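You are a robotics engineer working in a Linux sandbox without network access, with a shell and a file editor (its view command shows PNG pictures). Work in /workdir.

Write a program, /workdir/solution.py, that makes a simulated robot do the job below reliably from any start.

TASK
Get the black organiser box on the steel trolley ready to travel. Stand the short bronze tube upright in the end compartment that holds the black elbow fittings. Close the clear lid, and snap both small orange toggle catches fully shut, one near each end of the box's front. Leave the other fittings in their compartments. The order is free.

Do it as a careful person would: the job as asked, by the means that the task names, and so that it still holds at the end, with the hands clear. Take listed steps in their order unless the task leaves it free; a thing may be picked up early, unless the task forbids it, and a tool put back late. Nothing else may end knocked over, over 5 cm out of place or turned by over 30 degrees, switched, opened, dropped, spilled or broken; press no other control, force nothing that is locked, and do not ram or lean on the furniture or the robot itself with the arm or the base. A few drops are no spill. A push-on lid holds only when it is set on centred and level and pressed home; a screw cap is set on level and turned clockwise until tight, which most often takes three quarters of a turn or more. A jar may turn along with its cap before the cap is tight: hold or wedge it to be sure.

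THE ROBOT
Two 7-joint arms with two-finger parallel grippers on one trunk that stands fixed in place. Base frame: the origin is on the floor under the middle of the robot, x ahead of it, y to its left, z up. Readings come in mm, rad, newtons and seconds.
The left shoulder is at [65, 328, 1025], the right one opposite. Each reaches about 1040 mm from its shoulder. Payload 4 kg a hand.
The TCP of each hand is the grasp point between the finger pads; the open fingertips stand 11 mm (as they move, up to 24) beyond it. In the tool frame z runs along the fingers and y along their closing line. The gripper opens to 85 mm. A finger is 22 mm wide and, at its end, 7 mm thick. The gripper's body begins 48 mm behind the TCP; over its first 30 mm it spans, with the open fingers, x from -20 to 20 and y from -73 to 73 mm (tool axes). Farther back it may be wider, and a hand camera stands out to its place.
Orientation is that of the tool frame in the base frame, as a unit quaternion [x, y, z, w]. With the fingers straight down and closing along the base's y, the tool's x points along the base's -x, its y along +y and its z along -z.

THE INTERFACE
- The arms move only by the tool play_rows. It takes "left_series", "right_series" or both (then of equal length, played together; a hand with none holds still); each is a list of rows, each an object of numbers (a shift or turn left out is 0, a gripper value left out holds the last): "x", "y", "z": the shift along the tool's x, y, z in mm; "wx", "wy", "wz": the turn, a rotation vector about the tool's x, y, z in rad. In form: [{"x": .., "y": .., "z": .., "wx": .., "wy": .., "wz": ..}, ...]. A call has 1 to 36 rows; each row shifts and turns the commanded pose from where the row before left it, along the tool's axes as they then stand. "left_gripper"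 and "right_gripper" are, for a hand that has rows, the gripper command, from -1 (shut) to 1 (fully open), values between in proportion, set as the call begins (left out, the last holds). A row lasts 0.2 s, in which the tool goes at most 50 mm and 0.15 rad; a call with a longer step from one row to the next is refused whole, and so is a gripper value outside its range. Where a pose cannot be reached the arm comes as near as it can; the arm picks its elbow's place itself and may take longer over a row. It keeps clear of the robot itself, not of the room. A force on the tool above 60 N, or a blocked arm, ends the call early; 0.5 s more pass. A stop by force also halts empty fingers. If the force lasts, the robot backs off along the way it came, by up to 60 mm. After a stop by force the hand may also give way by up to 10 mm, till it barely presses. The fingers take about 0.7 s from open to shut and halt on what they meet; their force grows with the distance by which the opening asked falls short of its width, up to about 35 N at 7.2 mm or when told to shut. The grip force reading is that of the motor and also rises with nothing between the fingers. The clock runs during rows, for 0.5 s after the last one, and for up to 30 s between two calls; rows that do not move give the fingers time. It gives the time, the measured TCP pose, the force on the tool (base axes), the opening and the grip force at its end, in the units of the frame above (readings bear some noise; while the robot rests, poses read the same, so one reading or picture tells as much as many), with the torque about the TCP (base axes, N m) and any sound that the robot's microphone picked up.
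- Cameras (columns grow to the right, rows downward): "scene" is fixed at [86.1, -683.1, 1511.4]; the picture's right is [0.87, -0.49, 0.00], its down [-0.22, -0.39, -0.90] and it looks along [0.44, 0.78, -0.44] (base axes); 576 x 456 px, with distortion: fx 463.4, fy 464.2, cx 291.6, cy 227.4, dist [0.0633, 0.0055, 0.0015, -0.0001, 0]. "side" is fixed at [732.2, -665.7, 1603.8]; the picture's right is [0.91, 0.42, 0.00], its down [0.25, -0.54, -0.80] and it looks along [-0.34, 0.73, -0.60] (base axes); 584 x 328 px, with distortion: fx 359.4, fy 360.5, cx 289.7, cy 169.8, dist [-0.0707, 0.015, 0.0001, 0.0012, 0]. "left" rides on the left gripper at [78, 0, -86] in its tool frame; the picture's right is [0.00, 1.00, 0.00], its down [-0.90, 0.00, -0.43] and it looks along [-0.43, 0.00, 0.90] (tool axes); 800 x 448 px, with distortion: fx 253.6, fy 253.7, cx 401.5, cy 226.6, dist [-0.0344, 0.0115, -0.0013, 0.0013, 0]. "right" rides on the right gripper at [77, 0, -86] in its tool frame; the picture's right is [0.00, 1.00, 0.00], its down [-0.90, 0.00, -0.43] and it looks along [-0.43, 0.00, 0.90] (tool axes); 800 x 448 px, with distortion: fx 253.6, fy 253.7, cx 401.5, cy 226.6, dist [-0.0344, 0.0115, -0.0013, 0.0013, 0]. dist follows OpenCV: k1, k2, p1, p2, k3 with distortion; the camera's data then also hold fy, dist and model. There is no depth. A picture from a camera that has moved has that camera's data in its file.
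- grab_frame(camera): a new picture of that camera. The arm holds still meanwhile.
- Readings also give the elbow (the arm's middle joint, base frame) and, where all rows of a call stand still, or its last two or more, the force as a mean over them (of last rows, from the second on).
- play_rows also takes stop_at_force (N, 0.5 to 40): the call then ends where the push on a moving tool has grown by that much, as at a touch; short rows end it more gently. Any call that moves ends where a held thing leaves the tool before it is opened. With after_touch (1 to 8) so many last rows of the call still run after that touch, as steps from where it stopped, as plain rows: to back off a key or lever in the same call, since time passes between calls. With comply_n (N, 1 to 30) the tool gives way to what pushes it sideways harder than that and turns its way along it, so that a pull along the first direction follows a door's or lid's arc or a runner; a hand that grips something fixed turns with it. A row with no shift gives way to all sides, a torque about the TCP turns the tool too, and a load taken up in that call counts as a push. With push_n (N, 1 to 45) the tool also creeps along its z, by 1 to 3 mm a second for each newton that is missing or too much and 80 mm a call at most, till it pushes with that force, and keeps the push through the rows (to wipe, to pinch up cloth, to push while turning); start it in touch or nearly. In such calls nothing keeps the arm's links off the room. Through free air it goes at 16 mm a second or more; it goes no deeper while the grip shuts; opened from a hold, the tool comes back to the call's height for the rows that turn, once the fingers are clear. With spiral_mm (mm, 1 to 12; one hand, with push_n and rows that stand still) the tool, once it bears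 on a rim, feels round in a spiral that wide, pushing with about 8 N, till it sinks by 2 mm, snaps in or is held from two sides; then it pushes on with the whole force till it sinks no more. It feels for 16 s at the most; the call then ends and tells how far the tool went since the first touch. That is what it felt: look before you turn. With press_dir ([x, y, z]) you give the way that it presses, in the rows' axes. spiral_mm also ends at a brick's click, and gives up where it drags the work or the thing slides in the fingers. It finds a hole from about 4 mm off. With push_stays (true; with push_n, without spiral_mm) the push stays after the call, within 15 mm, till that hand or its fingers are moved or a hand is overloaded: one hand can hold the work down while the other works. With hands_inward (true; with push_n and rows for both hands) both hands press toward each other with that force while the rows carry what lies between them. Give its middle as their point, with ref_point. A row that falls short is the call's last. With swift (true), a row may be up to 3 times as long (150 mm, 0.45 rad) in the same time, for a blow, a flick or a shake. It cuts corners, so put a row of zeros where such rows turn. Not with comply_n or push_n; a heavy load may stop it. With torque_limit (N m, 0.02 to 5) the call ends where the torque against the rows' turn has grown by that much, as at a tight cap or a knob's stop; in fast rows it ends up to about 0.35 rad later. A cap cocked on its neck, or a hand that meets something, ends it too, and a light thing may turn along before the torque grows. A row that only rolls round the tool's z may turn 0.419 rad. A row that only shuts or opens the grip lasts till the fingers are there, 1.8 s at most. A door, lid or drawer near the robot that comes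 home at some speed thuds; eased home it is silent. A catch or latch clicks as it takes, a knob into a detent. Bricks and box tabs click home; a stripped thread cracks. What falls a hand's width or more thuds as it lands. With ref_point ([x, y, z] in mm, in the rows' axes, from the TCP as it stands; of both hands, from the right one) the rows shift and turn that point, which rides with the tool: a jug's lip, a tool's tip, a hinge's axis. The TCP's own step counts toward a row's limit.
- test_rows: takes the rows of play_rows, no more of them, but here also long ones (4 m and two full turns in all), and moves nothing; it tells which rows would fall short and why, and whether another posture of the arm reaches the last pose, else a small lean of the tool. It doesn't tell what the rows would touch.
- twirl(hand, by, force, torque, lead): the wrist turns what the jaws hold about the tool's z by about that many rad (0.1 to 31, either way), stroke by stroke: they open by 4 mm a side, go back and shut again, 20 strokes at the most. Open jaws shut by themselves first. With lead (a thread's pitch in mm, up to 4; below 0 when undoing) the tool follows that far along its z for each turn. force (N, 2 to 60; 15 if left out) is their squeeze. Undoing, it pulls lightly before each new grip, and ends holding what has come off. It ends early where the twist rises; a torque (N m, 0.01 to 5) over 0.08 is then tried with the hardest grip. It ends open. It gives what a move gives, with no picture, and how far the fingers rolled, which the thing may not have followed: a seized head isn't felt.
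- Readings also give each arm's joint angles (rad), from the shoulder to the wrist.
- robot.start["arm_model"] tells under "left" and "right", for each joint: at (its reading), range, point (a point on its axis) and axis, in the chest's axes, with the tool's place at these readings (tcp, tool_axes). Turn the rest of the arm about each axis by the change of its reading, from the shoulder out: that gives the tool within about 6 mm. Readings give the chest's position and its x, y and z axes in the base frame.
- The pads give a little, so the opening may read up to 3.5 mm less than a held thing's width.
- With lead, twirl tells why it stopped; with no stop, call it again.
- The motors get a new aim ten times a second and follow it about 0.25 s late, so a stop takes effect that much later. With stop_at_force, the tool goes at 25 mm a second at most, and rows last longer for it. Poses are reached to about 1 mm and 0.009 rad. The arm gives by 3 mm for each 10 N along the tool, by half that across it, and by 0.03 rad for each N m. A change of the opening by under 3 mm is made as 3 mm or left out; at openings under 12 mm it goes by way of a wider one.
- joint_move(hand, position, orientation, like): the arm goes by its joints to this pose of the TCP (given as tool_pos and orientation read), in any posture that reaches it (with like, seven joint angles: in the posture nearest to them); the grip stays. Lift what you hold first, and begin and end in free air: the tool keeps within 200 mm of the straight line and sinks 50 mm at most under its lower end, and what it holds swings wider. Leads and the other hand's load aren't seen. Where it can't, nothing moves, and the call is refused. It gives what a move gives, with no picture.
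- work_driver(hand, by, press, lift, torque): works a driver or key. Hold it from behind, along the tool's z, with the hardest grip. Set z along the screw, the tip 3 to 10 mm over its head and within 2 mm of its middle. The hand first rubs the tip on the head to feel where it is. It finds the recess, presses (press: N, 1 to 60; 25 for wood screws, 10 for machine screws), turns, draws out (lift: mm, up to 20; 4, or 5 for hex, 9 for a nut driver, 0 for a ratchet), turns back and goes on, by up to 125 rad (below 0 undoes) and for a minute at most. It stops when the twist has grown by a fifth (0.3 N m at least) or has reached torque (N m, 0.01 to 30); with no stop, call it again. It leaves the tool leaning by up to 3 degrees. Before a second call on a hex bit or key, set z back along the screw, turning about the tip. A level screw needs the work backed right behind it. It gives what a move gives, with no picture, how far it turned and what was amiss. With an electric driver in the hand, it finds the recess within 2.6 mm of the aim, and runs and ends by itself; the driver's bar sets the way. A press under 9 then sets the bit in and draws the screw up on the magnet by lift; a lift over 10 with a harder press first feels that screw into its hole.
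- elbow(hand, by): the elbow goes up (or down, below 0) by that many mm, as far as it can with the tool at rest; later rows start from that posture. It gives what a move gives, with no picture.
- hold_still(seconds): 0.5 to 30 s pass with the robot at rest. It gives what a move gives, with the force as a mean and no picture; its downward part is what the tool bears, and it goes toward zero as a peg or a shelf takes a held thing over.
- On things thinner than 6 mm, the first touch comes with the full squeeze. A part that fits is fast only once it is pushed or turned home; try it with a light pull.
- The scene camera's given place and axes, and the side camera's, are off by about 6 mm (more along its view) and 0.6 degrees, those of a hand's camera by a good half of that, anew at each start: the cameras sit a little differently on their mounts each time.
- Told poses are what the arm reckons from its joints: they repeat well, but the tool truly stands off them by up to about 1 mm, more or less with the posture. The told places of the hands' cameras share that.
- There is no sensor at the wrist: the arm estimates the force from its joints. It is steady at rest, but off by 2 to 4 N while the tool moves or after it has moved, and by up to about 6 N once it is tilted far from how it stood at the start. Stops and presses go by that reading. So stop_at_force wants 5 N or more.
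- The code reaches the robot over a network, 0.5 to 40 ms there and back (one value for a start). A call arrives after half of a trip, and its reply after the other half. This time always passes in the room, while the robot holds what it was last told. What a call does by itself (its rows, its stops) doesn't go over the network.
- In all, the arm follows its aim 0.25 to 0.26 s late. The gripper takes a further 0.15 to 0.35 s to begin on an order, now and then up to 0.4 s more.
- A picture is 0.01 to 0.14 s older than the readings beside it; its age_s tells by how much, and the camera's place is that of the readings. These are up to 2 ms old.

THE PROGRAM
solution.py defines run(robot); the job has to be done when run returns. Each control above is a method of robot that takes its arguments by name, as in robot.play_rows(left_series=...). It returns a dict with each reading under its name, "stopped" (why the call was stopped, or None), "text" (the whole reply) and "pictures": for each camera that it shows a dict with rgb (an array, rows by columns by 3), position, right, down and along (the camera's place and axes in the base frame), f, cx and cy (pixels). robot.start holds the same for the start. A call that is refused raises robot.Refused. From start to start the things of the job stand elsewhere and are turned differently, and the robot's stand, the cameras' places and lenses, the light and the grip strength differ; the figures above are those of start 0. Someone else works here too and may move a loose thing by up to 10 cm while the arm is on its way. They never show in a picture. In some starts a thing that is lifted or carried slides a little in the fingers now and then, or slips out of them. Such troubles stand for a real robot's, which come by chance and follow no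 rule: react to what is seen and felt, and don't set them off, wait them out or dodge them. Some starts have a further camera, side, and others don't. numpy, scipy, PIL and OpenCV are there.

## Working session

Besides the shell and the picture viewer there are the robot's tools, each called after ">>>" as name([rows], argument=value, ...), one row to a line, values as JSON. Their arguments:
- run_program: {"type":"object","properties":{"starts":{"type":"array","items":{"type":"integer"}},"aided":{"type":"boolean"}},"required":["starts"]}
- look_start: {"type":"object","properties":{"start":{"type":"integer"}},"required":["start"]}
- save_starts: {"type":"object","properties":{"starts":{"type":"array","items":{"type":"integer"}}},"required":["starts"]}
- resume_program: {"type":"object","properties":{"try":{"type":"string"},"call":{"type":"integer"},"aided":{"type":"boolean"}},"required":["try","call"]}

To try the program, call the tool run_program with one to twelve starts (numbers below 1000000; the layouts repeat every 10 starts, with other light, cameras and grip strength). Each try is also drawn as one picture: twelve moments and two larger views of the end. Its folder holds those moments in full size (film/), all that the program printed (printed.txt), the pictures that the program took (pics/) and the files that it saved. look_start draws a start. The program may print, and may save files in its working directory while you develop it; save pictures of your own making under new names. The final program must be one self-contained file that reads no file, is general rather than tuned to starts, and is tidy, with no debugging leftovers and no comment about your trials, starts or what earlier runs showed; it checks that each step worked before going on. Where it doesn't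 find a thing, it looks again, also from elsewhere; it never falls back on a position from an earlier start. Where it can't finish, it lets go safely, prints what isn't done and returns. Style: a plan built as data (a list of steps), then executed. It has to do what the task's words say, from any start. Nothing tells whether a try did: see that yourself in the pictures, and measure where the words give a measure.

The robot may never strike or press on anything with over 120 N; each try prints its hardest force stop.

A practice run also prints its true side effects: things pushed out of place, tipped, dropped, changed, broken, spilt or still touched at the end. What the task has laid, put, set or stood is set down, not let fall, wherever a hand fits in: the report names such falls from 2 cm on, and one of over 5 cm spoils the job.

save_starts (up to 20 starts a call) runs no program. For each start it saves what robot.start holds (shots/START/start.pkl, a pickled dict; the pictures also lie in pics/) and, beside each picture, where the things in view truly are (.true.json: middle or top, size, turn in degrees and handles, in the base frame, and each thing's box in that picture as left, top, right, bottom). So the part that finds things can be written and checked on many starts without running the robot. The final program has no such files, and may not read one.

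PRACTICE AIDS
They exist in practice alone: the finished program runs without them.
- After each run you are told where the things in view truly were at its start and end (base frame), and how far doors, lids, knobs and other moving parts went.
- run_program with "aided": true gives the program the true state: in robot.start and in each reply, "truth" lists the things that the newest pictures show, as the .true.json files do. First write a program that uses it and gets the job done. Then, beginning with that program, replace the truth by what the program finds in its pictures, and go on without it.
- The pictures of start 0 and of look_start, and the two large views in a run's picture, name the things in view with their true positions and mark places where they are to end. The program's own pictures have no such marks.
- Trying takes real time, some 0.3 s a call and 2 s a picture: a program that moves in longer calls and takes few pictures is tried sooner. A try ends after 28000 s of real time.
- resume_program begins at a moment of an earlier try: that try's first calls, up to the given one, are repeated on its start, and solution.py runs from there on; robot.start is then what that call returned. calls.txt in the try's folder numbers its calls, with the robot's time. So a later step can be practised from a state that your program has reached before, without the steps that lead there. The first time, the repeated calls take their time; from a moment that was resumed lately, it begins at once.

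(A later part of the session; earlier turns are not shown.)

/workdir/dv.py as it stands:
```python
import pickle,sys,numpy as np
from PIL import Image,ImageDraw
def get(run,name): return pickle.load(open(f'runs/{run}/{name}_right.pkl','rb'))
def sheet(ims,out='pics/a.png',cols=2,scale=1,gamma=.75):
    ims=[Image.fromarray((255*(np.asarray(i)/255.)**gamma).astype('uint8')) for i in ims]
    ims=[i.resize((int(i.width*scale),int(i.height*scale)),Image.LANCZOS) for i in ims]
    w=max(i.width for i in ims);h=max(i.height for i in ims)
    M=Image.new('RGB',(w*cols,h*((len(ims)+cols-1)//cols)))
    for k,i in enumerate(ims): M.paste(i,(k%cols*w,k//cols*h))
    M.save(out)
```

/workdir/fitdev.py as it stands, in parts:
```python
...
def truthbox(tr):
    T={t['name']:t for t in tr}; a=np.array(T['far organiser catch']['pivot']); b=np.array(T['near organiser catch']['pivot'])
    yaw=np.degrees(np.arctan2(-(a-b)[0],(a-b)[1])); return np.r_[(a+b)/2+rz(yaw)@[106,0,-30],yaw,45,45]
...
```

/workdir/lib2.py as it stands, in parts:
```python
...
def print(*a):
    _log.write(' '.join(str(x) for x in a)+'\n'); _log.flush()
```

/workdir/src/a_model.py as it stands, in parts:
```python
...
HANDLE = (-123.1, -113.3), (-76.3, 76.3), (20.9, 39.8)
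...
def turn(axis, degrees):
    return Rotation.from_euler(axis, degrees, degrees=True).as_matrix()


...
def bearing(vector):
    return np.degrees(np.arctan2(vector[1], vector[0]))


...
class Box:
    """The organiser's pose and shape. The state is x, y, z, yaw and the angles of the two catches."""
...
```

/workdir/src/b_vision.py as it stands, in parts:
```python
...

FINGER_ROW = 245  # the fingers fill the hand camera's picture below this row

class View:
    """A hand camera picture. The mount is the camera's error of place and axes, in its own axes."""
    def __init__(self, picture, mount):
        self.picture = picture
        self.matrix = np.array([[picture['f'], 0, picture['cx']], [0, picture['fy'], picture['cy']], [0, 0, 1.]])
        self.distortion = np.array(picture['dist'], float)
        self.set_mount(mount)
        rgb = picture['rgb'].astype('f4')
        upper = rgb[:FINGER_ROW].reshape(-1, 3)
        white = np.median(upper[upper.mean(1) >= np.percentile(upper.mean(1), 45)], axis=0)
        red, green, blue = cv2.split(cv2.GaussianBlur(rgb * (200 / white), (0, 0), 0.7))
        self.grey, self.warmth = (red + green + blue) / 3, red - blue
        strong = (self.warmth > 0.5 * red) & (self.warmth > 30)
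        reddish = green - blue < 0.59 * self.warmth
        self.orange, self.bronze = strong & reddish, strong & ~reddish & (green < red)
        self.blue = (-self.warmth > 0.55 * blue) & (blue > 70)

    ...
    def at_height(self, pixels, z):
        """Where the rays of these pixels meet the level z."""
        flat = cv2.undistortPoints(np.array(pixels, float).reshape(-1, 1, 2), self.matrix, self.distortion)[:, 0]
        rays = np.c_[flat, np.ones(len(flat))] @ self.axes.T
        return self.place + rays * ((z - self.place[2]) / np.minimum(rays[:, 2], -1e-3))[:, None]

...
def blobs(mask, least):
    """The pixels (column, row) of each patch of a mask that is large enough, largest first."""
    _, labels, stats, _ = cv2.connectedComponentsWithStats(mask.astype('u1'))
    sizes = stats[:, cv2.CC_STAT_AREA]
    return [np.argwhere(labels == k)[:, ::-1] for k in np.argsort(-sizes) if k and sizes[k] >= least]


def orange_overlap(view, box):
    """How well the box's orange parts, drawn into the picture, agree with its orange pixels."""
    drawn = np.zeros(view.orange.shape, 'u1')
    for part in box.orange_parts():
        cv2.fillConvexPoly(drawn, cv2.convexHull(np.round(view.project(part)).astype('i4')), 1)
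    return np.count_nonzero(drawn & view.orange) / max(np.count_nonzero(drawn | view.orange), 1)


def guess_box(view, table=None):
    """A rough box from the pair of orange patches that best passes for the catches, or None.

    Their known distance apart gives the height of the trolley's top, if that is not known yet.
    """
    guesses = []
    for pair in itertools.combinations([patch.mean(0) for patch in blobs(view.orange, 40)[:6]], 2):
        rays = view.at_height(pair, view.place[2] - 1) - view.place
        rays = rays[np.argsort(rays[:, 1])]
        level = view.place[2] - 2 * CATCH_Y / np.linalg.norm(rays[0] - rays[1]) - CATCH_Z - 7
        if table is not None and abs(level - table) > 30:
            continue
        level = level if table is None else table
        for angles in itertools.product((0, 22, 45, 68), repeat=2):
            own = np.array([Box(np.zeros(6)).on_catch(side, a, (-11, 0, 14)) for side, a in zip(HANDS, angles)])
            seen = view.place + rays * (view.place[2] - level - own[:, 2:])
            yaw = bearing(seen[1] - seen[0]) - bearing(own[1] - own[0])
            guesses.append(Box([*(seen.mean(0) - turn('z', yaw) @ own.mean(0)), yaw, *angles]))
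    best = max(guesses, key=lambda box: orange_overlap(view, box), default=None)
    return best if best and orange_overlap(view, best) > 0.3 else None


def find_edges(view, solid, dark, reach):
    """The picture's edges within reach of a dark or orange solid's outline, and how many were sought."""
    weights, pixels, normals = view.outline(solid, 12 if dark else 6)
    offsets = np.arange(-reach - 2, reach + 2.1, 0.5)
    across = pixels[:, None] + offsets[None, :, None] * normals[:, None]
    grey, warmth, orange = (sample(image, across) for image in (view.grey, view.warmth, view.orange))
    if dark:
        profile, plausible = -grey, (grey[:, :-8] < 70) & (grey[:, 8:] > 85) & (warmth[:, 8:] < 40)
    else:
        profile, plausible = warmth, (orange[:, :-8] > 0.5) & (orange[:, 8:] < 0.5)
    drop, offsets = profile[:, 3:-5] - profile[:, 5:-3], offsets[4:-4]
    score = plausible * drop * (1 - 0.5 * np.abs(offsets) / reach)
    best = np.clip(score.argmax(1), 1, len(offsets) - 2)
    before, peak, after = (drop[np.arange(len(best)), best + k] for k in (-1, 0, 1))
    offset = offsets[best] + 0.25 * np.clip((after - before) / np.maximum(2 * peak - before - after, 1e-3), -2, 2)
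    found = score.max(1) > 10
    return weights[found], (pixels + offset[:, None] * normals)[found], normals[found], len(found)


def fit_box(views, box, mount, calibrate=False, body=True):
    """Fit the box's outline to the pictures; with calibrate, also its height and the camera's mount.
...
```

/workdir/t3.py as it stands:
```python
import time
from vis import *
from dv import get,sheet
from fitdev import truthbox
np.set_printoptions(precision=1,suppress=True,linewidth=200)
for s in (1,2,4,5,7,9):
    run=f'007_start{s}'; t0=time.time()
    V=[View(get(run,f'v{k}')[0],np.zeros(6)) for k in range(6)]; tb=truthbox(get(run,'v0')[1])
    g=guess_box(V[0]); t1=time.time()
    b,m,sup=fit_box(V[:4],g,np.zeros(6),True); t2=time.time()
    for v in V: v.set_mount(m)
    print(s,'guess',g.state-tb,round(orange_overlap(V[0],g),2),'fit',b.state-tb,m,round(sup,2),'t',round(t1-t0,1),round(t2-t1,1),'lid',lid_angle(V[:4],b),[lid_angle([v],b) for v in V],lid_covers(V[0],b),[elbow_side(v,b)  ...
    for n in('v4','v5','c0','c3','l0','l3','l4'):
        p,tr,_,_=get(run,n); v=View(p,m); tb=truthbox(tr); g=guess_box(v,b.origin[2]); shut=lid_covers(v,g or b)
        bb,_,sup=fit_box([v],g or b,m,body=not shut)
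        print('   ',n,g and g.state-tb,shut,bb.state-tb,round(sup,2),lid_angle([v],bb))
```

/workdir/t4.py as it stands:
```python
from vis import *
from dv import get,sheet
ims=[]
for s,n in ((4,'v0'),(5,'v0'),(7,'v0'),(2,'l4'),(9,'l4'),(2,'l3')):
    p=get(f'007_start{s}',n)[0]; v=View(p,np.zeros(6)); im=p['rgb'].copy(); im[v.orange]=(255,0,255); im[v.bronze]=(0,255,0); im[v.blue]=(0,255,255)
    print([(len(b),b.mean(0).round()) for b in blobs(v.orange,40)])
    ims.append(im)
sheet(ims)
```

View /workdir/pics/a.png

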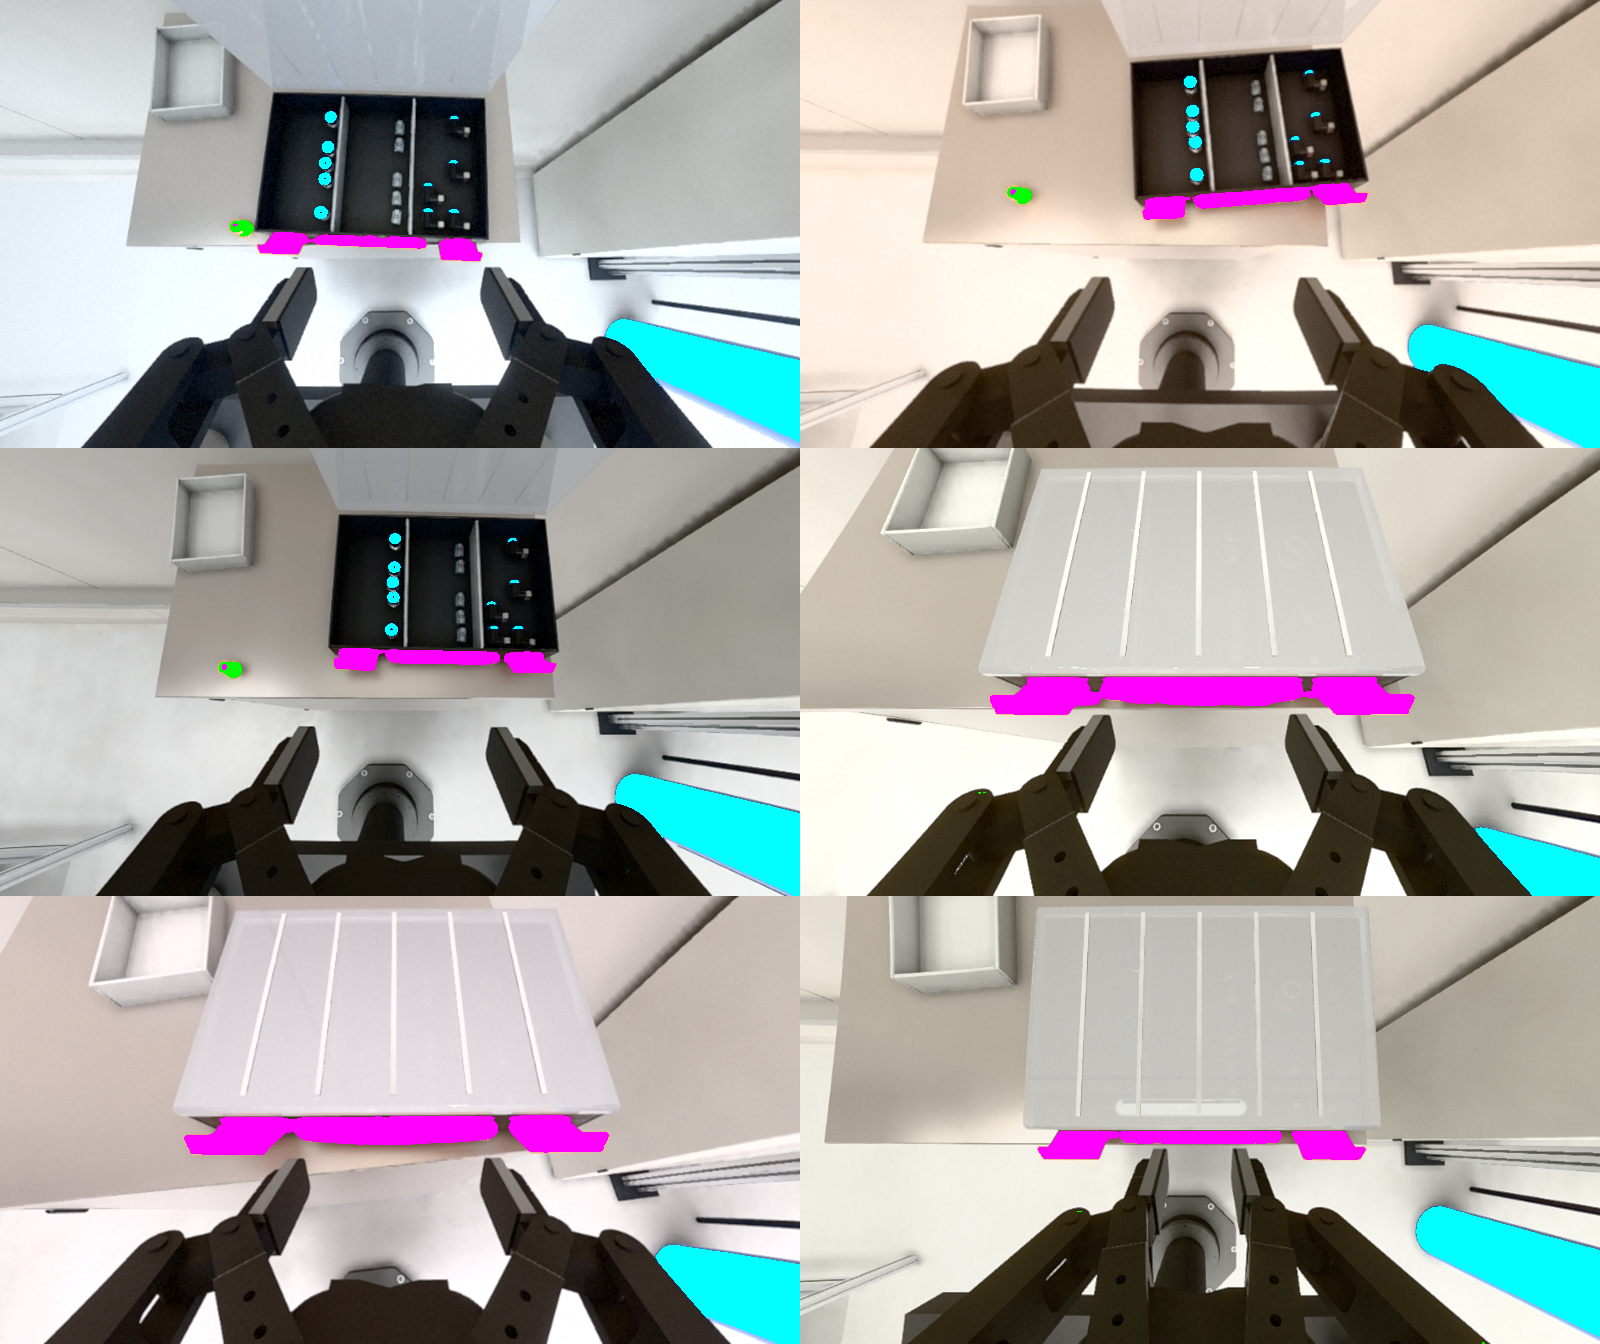

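```bash
cd /workdir; python3 - <<'E'
s=open('src/b_vision.py').read()
s=s.replace('''        self.orange, self.bronze = strong & reddish, strong & ~reddish & (green < red)
''','''        vivid = np.percentile(self.warmth[strong & reddish], 90) if np.any(strong & reddish) else 0
        self.orange = strong & reddish & (self.warmth > 0.45 * vivid)
        self.bronze = strong & ~reddish & (green < red)
''')
open('src/b_vision.py','w').write(s)
E
cat src/a_model.py src/b_vision.py | sed 's/^FINGER_ROW = 245/FINGER_ROW = 262/' > vis.py; python3 t3.py 2>&1 | grep -v "c3\|v5\|v4"; python3 t4.py
```

```text
numpy/_core/fromnumeric.py:3860: RuntimeWarning: Mean of empty slice.
  return _methods._mean(a, axis=axis, dtype=dtype,
numpy/_core/_methods.py:144: RuntimeWarning: invalid value encountered in divide
  ret = ret.dtype.type(ret / rcount)
1 guess [  0.8  -6.7   1.7  -4.1 -23.   23. ] 0.49 fit [ 0.3  0.5 -2.3 -0.3 -4.5 -2.6] [-1.6 -0.7  8.3 -0.2  0.  -0.2] 0.76 t 0.2 0.5 lid 76 [76, 76, 76, 77, 71, 77] False [-1, -1, -1, -1, -1, -1] 1.0
    c0 None False [ 1.1 -0.1 -2.3 -0.1 -4.5 -2.6] 1.0 76
    l0 [ -4.5  -1.   -2.3  -0.4 -23.  -23. ] False [ -0.1   1.   -2.3  -0.2 -23.  -23. ] 1.0 76
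    l3 [ -8.5   1.5  -2.3  -0.2 -23.  -23. ] True [ -2.    1.   -2.3  -0.1 -33.7 -36.9] 0.43 15
    l4 [  2.4  14.2  -2.3   4.3   0.  -23. ] True [  2.4  14.2  -2.3   4.3   0.  -23. ] 0.0 20
2 guess [  2.9  12.9  -6.1   4.5   0.  -23. ] 0.37 fit [-1.4 -0.2 -1.5 -0.1 -2.  -1.6] [ 1.5  0.4 -3.  -0.4 -0.1  0. ] 0.79 t 0.2 0.5 lid 76 [76, 76, 76, 76, 73, 78] False [-1, -1, -1, -1, -1, -1] 0.9
    c0 None False [-0.7 -0.3 -1.5  0.1 -2.  -1.6] 1.0 75
    l0 None False [-1.2 -0.2 -1.5  0.  -2.  -1.6] 1.0 75
    l3 [-10.5  -0.9  -1.5  -0.2 -23.  -23. ] True [-1.3 -0.6 -1.5 -0.2 -1.9 -1.5] 0.6 62
    l4 [-5.7 -0.5 -1.5 -0.1  0.   0. ] True [-1.1 -0.6 -1.5 -0.1 -3.9 -3. ] 0.69 15
4 guess [  2.3  -5.3  -9.2  -4.7 -23.   23. ] 0.47 fit [ 0.6  0.  -4.  -0.2 -2.6 -1.4] [ 0.9 -0.5 -3.8 -0.2  0.3  0.2] 0.8 t 0.2 0.4 lid 76 [76, 75, 76, 76, 75, 76] False [-1, -1, -1, -1, -1, -1] 1.0
    c0 None False [ 1.6  1.2 -4.  -0.2 -2.6 -1.4] 0.86 75
    l0 None False [ 0.9  0.6 -4.  -0.3 -2.6 -1.4] 1.0 75
    l3 [ -9.2   0.5  -4.   -0.4 -23.  -23. ] True [ -0.1   0.   -4.   -0.2 -23.  -12. ] 0.31 67
    l4 [  3.   10.8  -4.    4.5  23.  -23. ] True [  1.3  10.9  -4.   -0.2  -1.9 -27.9] 0.81 15
5 guess [-5.4 -2.3  3.5 -0.3  0.   0. ] 0.61 fit [ 0.   0.2 -1.1 -0.3 -1.5  0.3] [-1.2 -2.5  4.6  0.1 -0.  -0.1] 0.79 t 0.2 0.5 lid 76 [77, 76, 76, 76, 74, 77] False [-1, -1, -1, -1, -1, -1] 1.2
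    c0 None False [ 0.5  0.3 -1.1 -0.2 -1.5  0.3] 1.0 75
    l0 [ -3.4   0.9  -1.1  -0.7 -23.    0. ] False [  0.3   0.7  -1.1  -0.3 -23.    0. ] 1.0 75
    l3 [ -6.3  -1.6  -1.1  -1.3 -23.    0. ] True [-0.1  0.1 -1.1 -0.2  0.8 -1.4] 0.65 41
    l4 [-1.5 -0.1 -1.1 -0.3  0.   0. ] True [-0.5 -0.2 -1.1 -0.4 -2.9 -2.3] 0.63 15
7 guess [-13.3  -2.   -0.1  -0.3   0.    0. ] 0.23 fit [ 0.3 -1.2  1.  -0.2 -0.2 -0.1] [-0.2 -4.1 -6.4  0.5  0.  -0.2] 0.78 t 0.1 0.4 lid 76 [76, 76, 76, 76, 81, 76] False [-1, -1, -1, -1, -1, -1] 1.2
    c0 None False [ 0.9 -1.   1.  -0.1 -0.2 -0.1] 1.0 77
    l0 None False [ 0.3 -0.9  1.  -0.1 -0.2 -0.1] 1.0 75
    l3 [-10.3  -2.2   1.   -0.7 -23.  -23. ] True [-0.2 -1.7  1.  -0.4 -3.5  0.4] 0.62 19
    l4 [  0.8 -11.3   1.   -5.  -23.   23. ] True [-0.7 -1.9  1.  -0.6 -5.1 -1.3] 0.76 15
9 guess [0.3 7.3 0.1 1.4 0.  0. ] 0.72 fit [ 0.   0.5 -3.   0.1 -0.9 -1.3] [ 2.9  2.3 -0.2 -0.3  0.2  0.3] 0.79 t 0.2 0.5 lid 76 [76, 76, 76, 77, 81, 77] False [-1, -1, -1, -1, -1, -1] 1.2
    c0 None False [ 0.6 -0.1 -3.   0.2 -0.9 -1.3] 1.0 75
    l0 None False [-0.1  0.3 -3.   0.1 -0.9 -1.3] 1.0 75
    l3 [  0.4   9.8  -3.    4.5  23.  -23. ] True [-0.5  0.8 -3.   0.1 -1.5 -2.9] 0.71 38
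    l4 [-0.6  1.6 -3.   0.2  0.   0. ] True [ 0.1  1.1 -3.   0.4 -1.1 -4.1] 0.71 17
[(935, array([371., 242.])), (466, array([460., 254.])), (461, array([280., 247.])), (73, array([285., 235.]))]
[(1282, array([451., 198.])), (689, array([364., 210.])), (663, array([541., 196.]))]
[(1083, array([442., 210.])), (498, array([532., 218.])), (483, array([355., 215.]))]
[(3358, array([401., 244.])), (1820, array([567., 255.])), (1782, array([235., 255.])), (302, array([551., 236.])), (246, array([250., 236.]))]
[(3671, array([396., 235.])), (2364, array([558., 241.])), (2312, array([233., 243.]))]
[(1718, array([401., 241.])), (1152, array([273., 253.])), (1127, array([529., 254.]))]
```

View /workdir/pics/a.png

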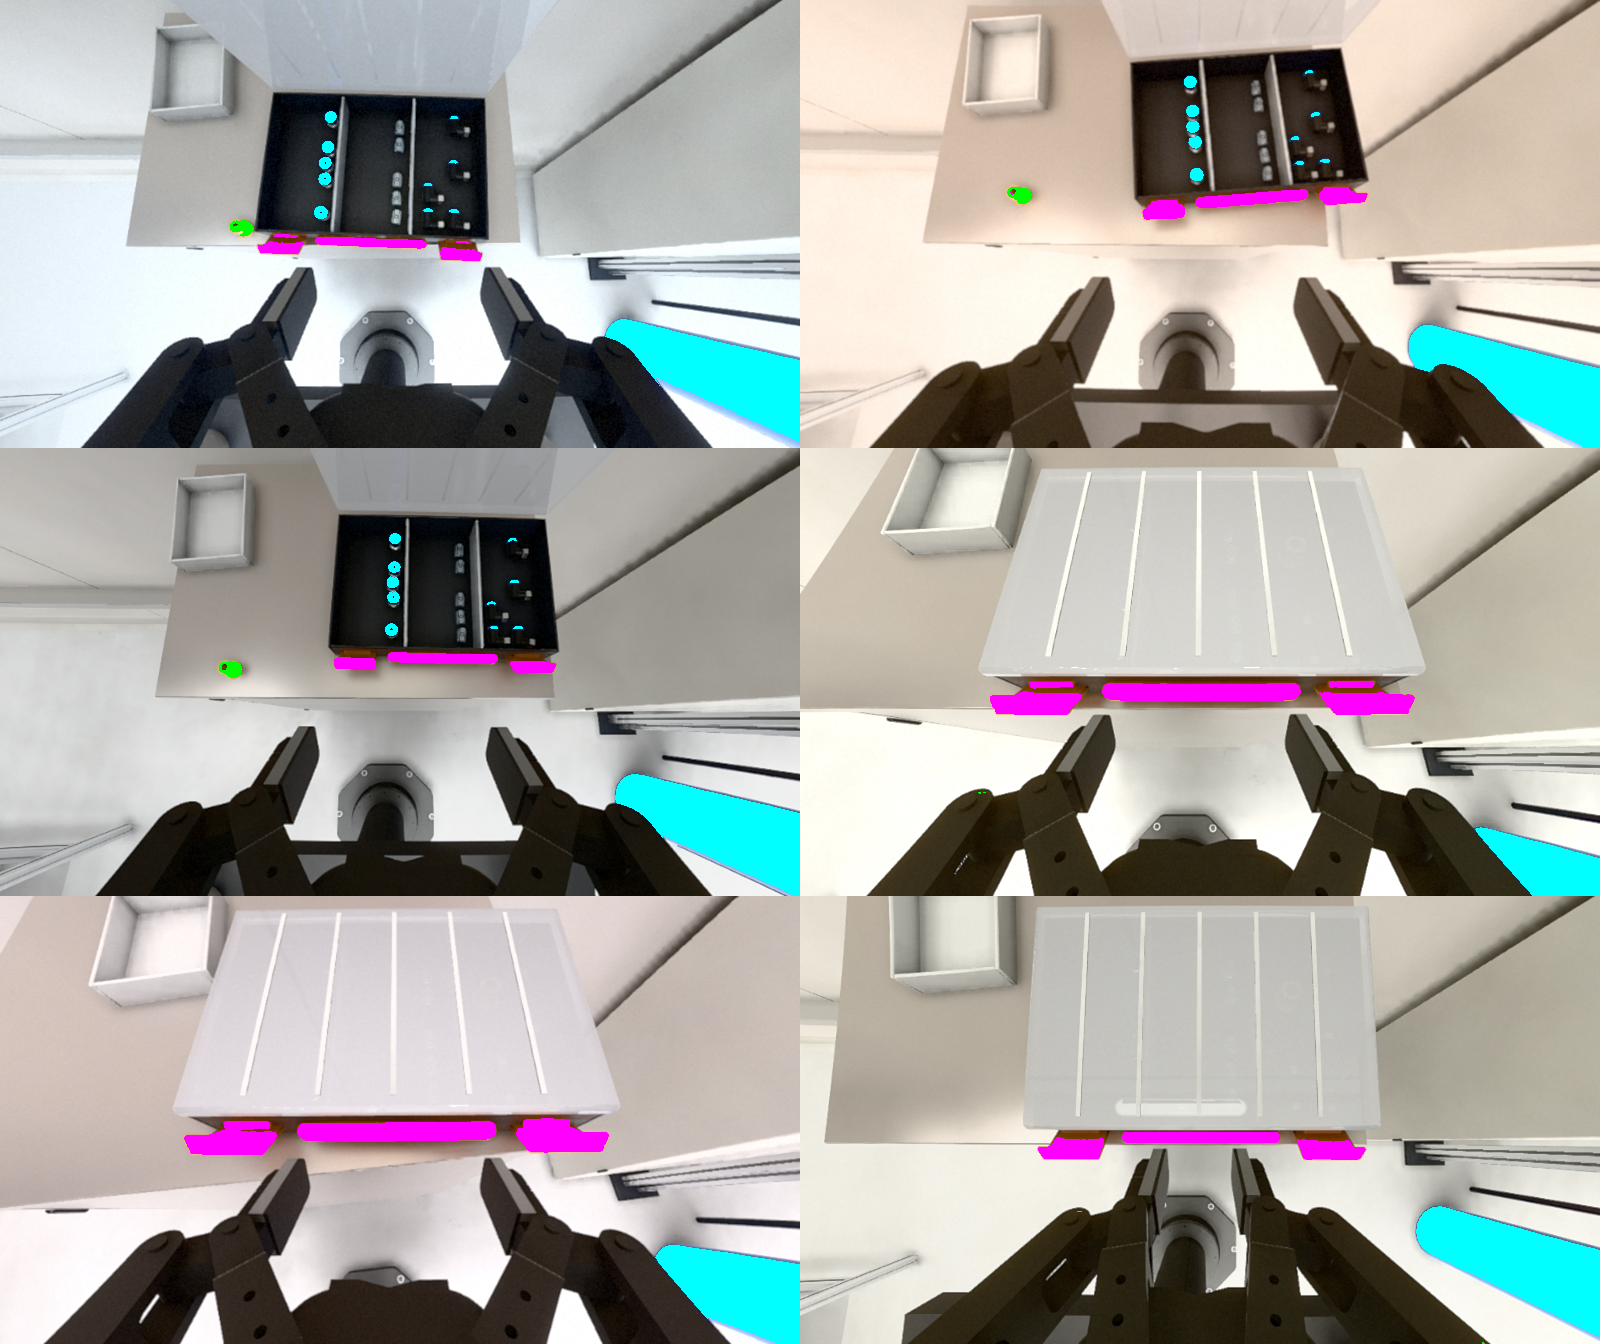

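```bash
cd /workdir; python3 - <<'E'
s=open('src/b_vision.py').read()
s=s.replace('''        vivid = np.percentile(self.warmth[strong & reddish], 90) if np.any(strong & reddish) else 0
        self.orange = strong & reddish & (self.warmth > 0.45 * vivid)
        self.bronze = strong & ~reddish & (green < red)
''','''        self.orange, self.bronze = strong & reddish, strong & ~reddish & (green < red)
''')
a=s.index('def guess_box'); b=s.index('def find_edges')
s=s[:a]+'''def guess_box(view, table=None):
    """A rough box from the bright orange patch that best passes for its handle, or None.

    The handle's known length gives the height of the trolley's top, if that is not known yet.
    """
    if not view.orange.any():
        return None
    bright = view.orange & (view.warmth > 0.5 * np.percentile(view.warmth[view.orange], 90))
    guesses = []
    for patch in blobs(bright, 100)[:5]:
        rays = view.at_height(patch, view.place[2] - 1) - view.place
        along = np.linalg.svd(rays - rays.mean(0), full_matrices=False)[2][0]
        drop = np.ptp(HANDLE[1]) / np.ptp(rays @ along) + 3 if table is None else view.place[2] - table - 35
        yaw = bearing(along * np.sign(along[1])) - 90
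        origin = view.place + drop * rays.mean(0) - turn('z', yaw) @ (np.mean(HANDLE[0]), 0, 35)
        guesses += [Box([*origin, yaw, *angles]) for angles in itertools.product(range(0, 70, 15), repeat=2)]
    best = max(guesses, key=lambda box: orange_overlap(view, box), default=None)
    return best if best and orange_overlap(view, best) > 0.3 else None


'''+s[b:]
s=s.replace("(orange[:, :-8] > 0.5) & (orange[:, 8:] < 0.5)","(orange[:, :-8] > 0.5) & ((orange[:, 8:] < 0.5) | (warmth[:, 8:] < GATE * warmth[:, :-8]))")
open('src/b_vision.py','w').write(s)
E
cat > t5.py <<'E'
import time,vis
from vis import *
from dv import get,sheet
from fitdev import truthbox
np.set_printoptions(precision=1,suppress=True,linewidth=200)
for vis.GATE in (0,.35,.5):
  print(vis.GATE)
  for s in (1,2,4,5,7,9):
    run=f'007_start{s}'; vis.FINGER_ROW=245
    V=[View(get(run,f'v{k}')[0],np.zeros(6)) for k in range(6)]; tb=truthbox(get(run,'v0')[1])
    g=guess_box(V[0])
    b,m,sup=fit_box(V[:4],g,np.zeros(6),True); o=''
    vis.FINGER_ROW=266
    for n in('l3','l4'):
        p,tr,_,_=get(run,n); v=View(p,m); tb2=truthbox(tr); g2=guess_box(v,b.origin[2])
        bb,_,sup2=fit_box([v],g2 or b,m,body=False); o+=f' | {n} {g2 and (g2.state-tb2)[[0,1,3,4,5]]} {(bb.state-tb2)[[0,1,3,4,5]]} {sup2:.2f}'
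    print(s,'guess',g.state-tb,'fit',b.state-tb,round(sup,2),o)
E
cat src/a_model.py src/b_vision.py > vis.py; python3 t5.py
```

```text
0
1 guess [-0.6 -4.9  7.4 -0.6  0.   0. ] fit [ 0.4  0.5 -0.8 -0.3 -1.2 -0.3] 0.82  | l3 [ -1.3  -1.9  -0.2 -15.  -15. ] [ -2.4   0.3  -0.3 -34.9 -34.8] 0.73 | l4 [-0.6  0.3 -0.2  0.   0. ] [ -2.9  -8.3  -2.7  19.9 -22.4] 0.74
2 guess [ 1.2  1.5  0.9 -0.4  0.   0. ] fit [-1.4 -0.2  0.1 -0.1 -1.2 -1.1] 0.81  | l3 [-1.7 -0.3 -0.   0.   0. ] [-1.6 -0.4 -0.1 -1.9 -0.8] 0.72 | l4 [-3.  -0.3 -0.1  0.   0. ] [-2.  -0.5  0.  -2.1 -2.8] 0.37
4 guess [ 1.4  2.1 -0.8 -0.   0.   0. ] fit [ 0.7  0.  -1.6 -0.1 -2.3 -0.8] 0.81  | l3 [ -0.2   0.8  -0.4 -15.    0. ] [ -0.1  -0.4  -0.2 -33.  -33. ] 0.66 | l4 [-0.   0.5 -0.1  0.   0. ] [ 0.8 -1.3 -0.5 -2.5 -7.6] 0.74
5 guess [-8.2  2.4 13.3 -0.4  0.   0. ] fit [ 0.1  0.2  1.5 -0.4 -0.3  0.7] 0.81  | l3 [-0.8  0.7 -0.3  0.   0. ] [-0.4  0.3 -0.3 -0.7 -1.8] 0.73 | l4 [-2.8  0.6 -0.3  0.   0. ] [-1.6 -0.9 -0.  13.  -4.3] 0.47
7 guess [-9.8  0.7  1.6 -0.2  0.   0. ] fit [ 0.2 -1.3  1.4 -0.2  0.4  0.9] 0.81  | l3 [-0.8 -2.  -0.2  0.   0. ] [-0.4 -1.4 -0.2 -0.9 -1.2] 0.63 | l4 [-1.9 -0.  -0.2  0.   0. ] [-0.8 -0.5  0.1 -0.7 -3.7] 0.37
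9 guess [2.7 7.4 2.4 0.5 0.  0. ] fit [ 0.1  0.5 -1.3  0.1 -0.3 -0.5] 0.82  | l3 [-1.1  0.1  0.1  0.   0. ] [-0.9  0.7  0.  -2.7 -2.3] 0.76 | l4 [-1.7  1.3  0.1  0.   0. ] [-0.6  0.9  0.  -2.5 -2.1] 0.51
0.35
1 guess [-0.6 -4.9  7.4 -0.6  0.   0. ] fit [ 0.4  0.5 -0.8 -0.3 -1.2 -0.3] 0.82  | l3 [ -1.3  -1.9  -0.2 -15.  -15. ] [ -2.4   0.3  -0.3 -34.9 -34.8] 0.73 | l4 [-0.6  0.3 -0.2  0.   0. ] [ -2.8  -8.3  -2.7  19.8 -22.4] 0.71
2 guess [ 1.2  1.5  0.9 -0.4  0.   0. ] fit [-1.4 -0.2 -0.  -0.1 -1.2 -1.2] 0.81  | l3 [-1.7 -0.3 -0.   0.   0. ] [-1.5 -0.4 -0.1 -1.8 -0.8] 0.72 | l4 [-2.9 -0.3 -0.1  0.   0. ] [-1.9 -0.5  0.  -2.  -3. ] 0.38
4 guess [ 1.4  2.1 -0.8 -0.   0.   0. ] fit [ 0.7  0.  -1.7 -0.2 -2.4 -0.8] 0.81  | l3 [ -0.2   0.8  -0.4 -15.    0. ] [ -0.1  -0.4  -0.2 -32.9 -33. ] 0.65 | l4 [ 0.1  0.5 -0.2  0.   0. ] [ 0.1 -0.4 -0.3 -1.8 -3.4] 0.68
5 guess [-8.2  2.4 13.3 -0.4  0.   0. ] fit [ 0.1  0.2  1.1 -0.3 -0.7  0.1] 0.8  | l3 [-0.6  0.7 -0.2  0.   0. ] [-0.3  0.3 -0.2 -0.9 -1.7] 0.73 | l4 [-2.6  0.7 -0.2  0.   0. ] [-1.5  0.4 -0.3 -2.7 -2.6] 0.46
7 guess [-9.8  0.7  1.6 -0.2  0.   0. ] fit [ 0.2 -1.2  1.1 -0.2 -0.   0.4] 0.81  | l3 [ -0.7  -2.   -0.2   0.  -15. ] [-0.3 -1.2 -0.1 -0.4 -3. ] 0.66 | l4 [-1.6  0.  -0.1  0.   0. ] [-0.5 -0.6  0.1 -1.1 -2.9] 0.38
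9 guess [2.7 7.4 2.4 0.5 0.  0. ] fit [ 0.   0.5 -1.9  0.1 -0.5 -0.7] 0.81  | l3 [-1.   0.2  0.1  0.   0. ] [-0.8  0.8  0.1 -2.6 -2.5] 0.76 | l4 [-1.5  1.3  0.2  0.   0. ] [-0.5  1.   0.1 -2.8 -2.3] 0.57
0.5
1 guess [-0.6 -4.9  7.4 -0.6  0.   0. ] fit [ 0.4  0.5 -0.8 -0.3 -1.2 -0.5] 0.82  | l3 [ -1.3  -1.9  -0.2 -15.  -15. ] [ -2.4   0.3  -0.3 -34.8 -34.8] 0.71 | l4 [-0.6  0.3 -0.2  0.   0. ] [ -5.  -10.3  -3.5  32.9 -22.8] 0.72
2 guess [ 1.2  1.5  0.9 -0.4  0.   0. ] fit [-1.4 -0.2  0.1 -0.1 -1.5 -1.8] 0.83  | l3 [-1.7 -0.3 -0.   0.   0. ] [-1.5 -0.4 -0.1 -1.7 -1.1] 0.72 | l4 [-2.9 -0.3 -0.1  0.   0. ] [-2.  -0.5  0.2 -1.4 -4.7] 0.70
4 guess [ 1.4  2.1 -0.8 -0.   0.   0. ] fit [ 0.7  0.  -1.7 -0.2 -2.4 -0.9] 0.82  | l3 [ -0.2   0.8  -0.4 -15.    0. ] [ -0.1  -0.5  -0.2 -32.9 -33. ] 0.65 | l4 [ 0.1  0.4 -0.2  0.   0. ] [-0.1 -0.7 -0.2 -2.2 -1.9] 0.86
5 guess [-8.2  2.4 13.3 -0.4  0.   0. ] fit [ 0.1  0.2  1.1 -0.3 -0.7  0.1] 0.81  | l3 [-0.6  0.7 -0.2  0.   0. ] [-0.3  0.3 -0.3 -0.9 -1.6] 0.73 | l4 [-2.6  0.7 -0.2  0.   0. ] [-1.1  0.6 -0.  -0.7 -2.9] 0.59
7 guess [-9.8  0.7  1.6 -0.2  0.   0. ] fit [ 0.2 -1.2  1.2 -0.2 -0.2 -0.2] 0.83  | l3 [ -0.7  -2.   -0.2   0.  -15. ] [-0.3 -1.1 -0.1 -0.3 -3.3] 0.66 | l4 [-1.6  0.  -0.1  0.   0. ] [-0.7 -0.7 -0.1 -2.7 -3.5] 0.64
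9 guess [2.7 7.4 2.4 0.5 0.  0. ] fit [ 0.1  0.5 -1.7  0.1 -0.5 -1.2] 0.83  | l3 [-1.   0.1  0.1  0.   0. ] [-0.8  0.8  0.1 -2.7 -2.5] 0.76 | l4 [-1.5  1.3  0.2  0.   0. ] [-0.6  1.   0.1 -2.7 -2.9] 0.73
```

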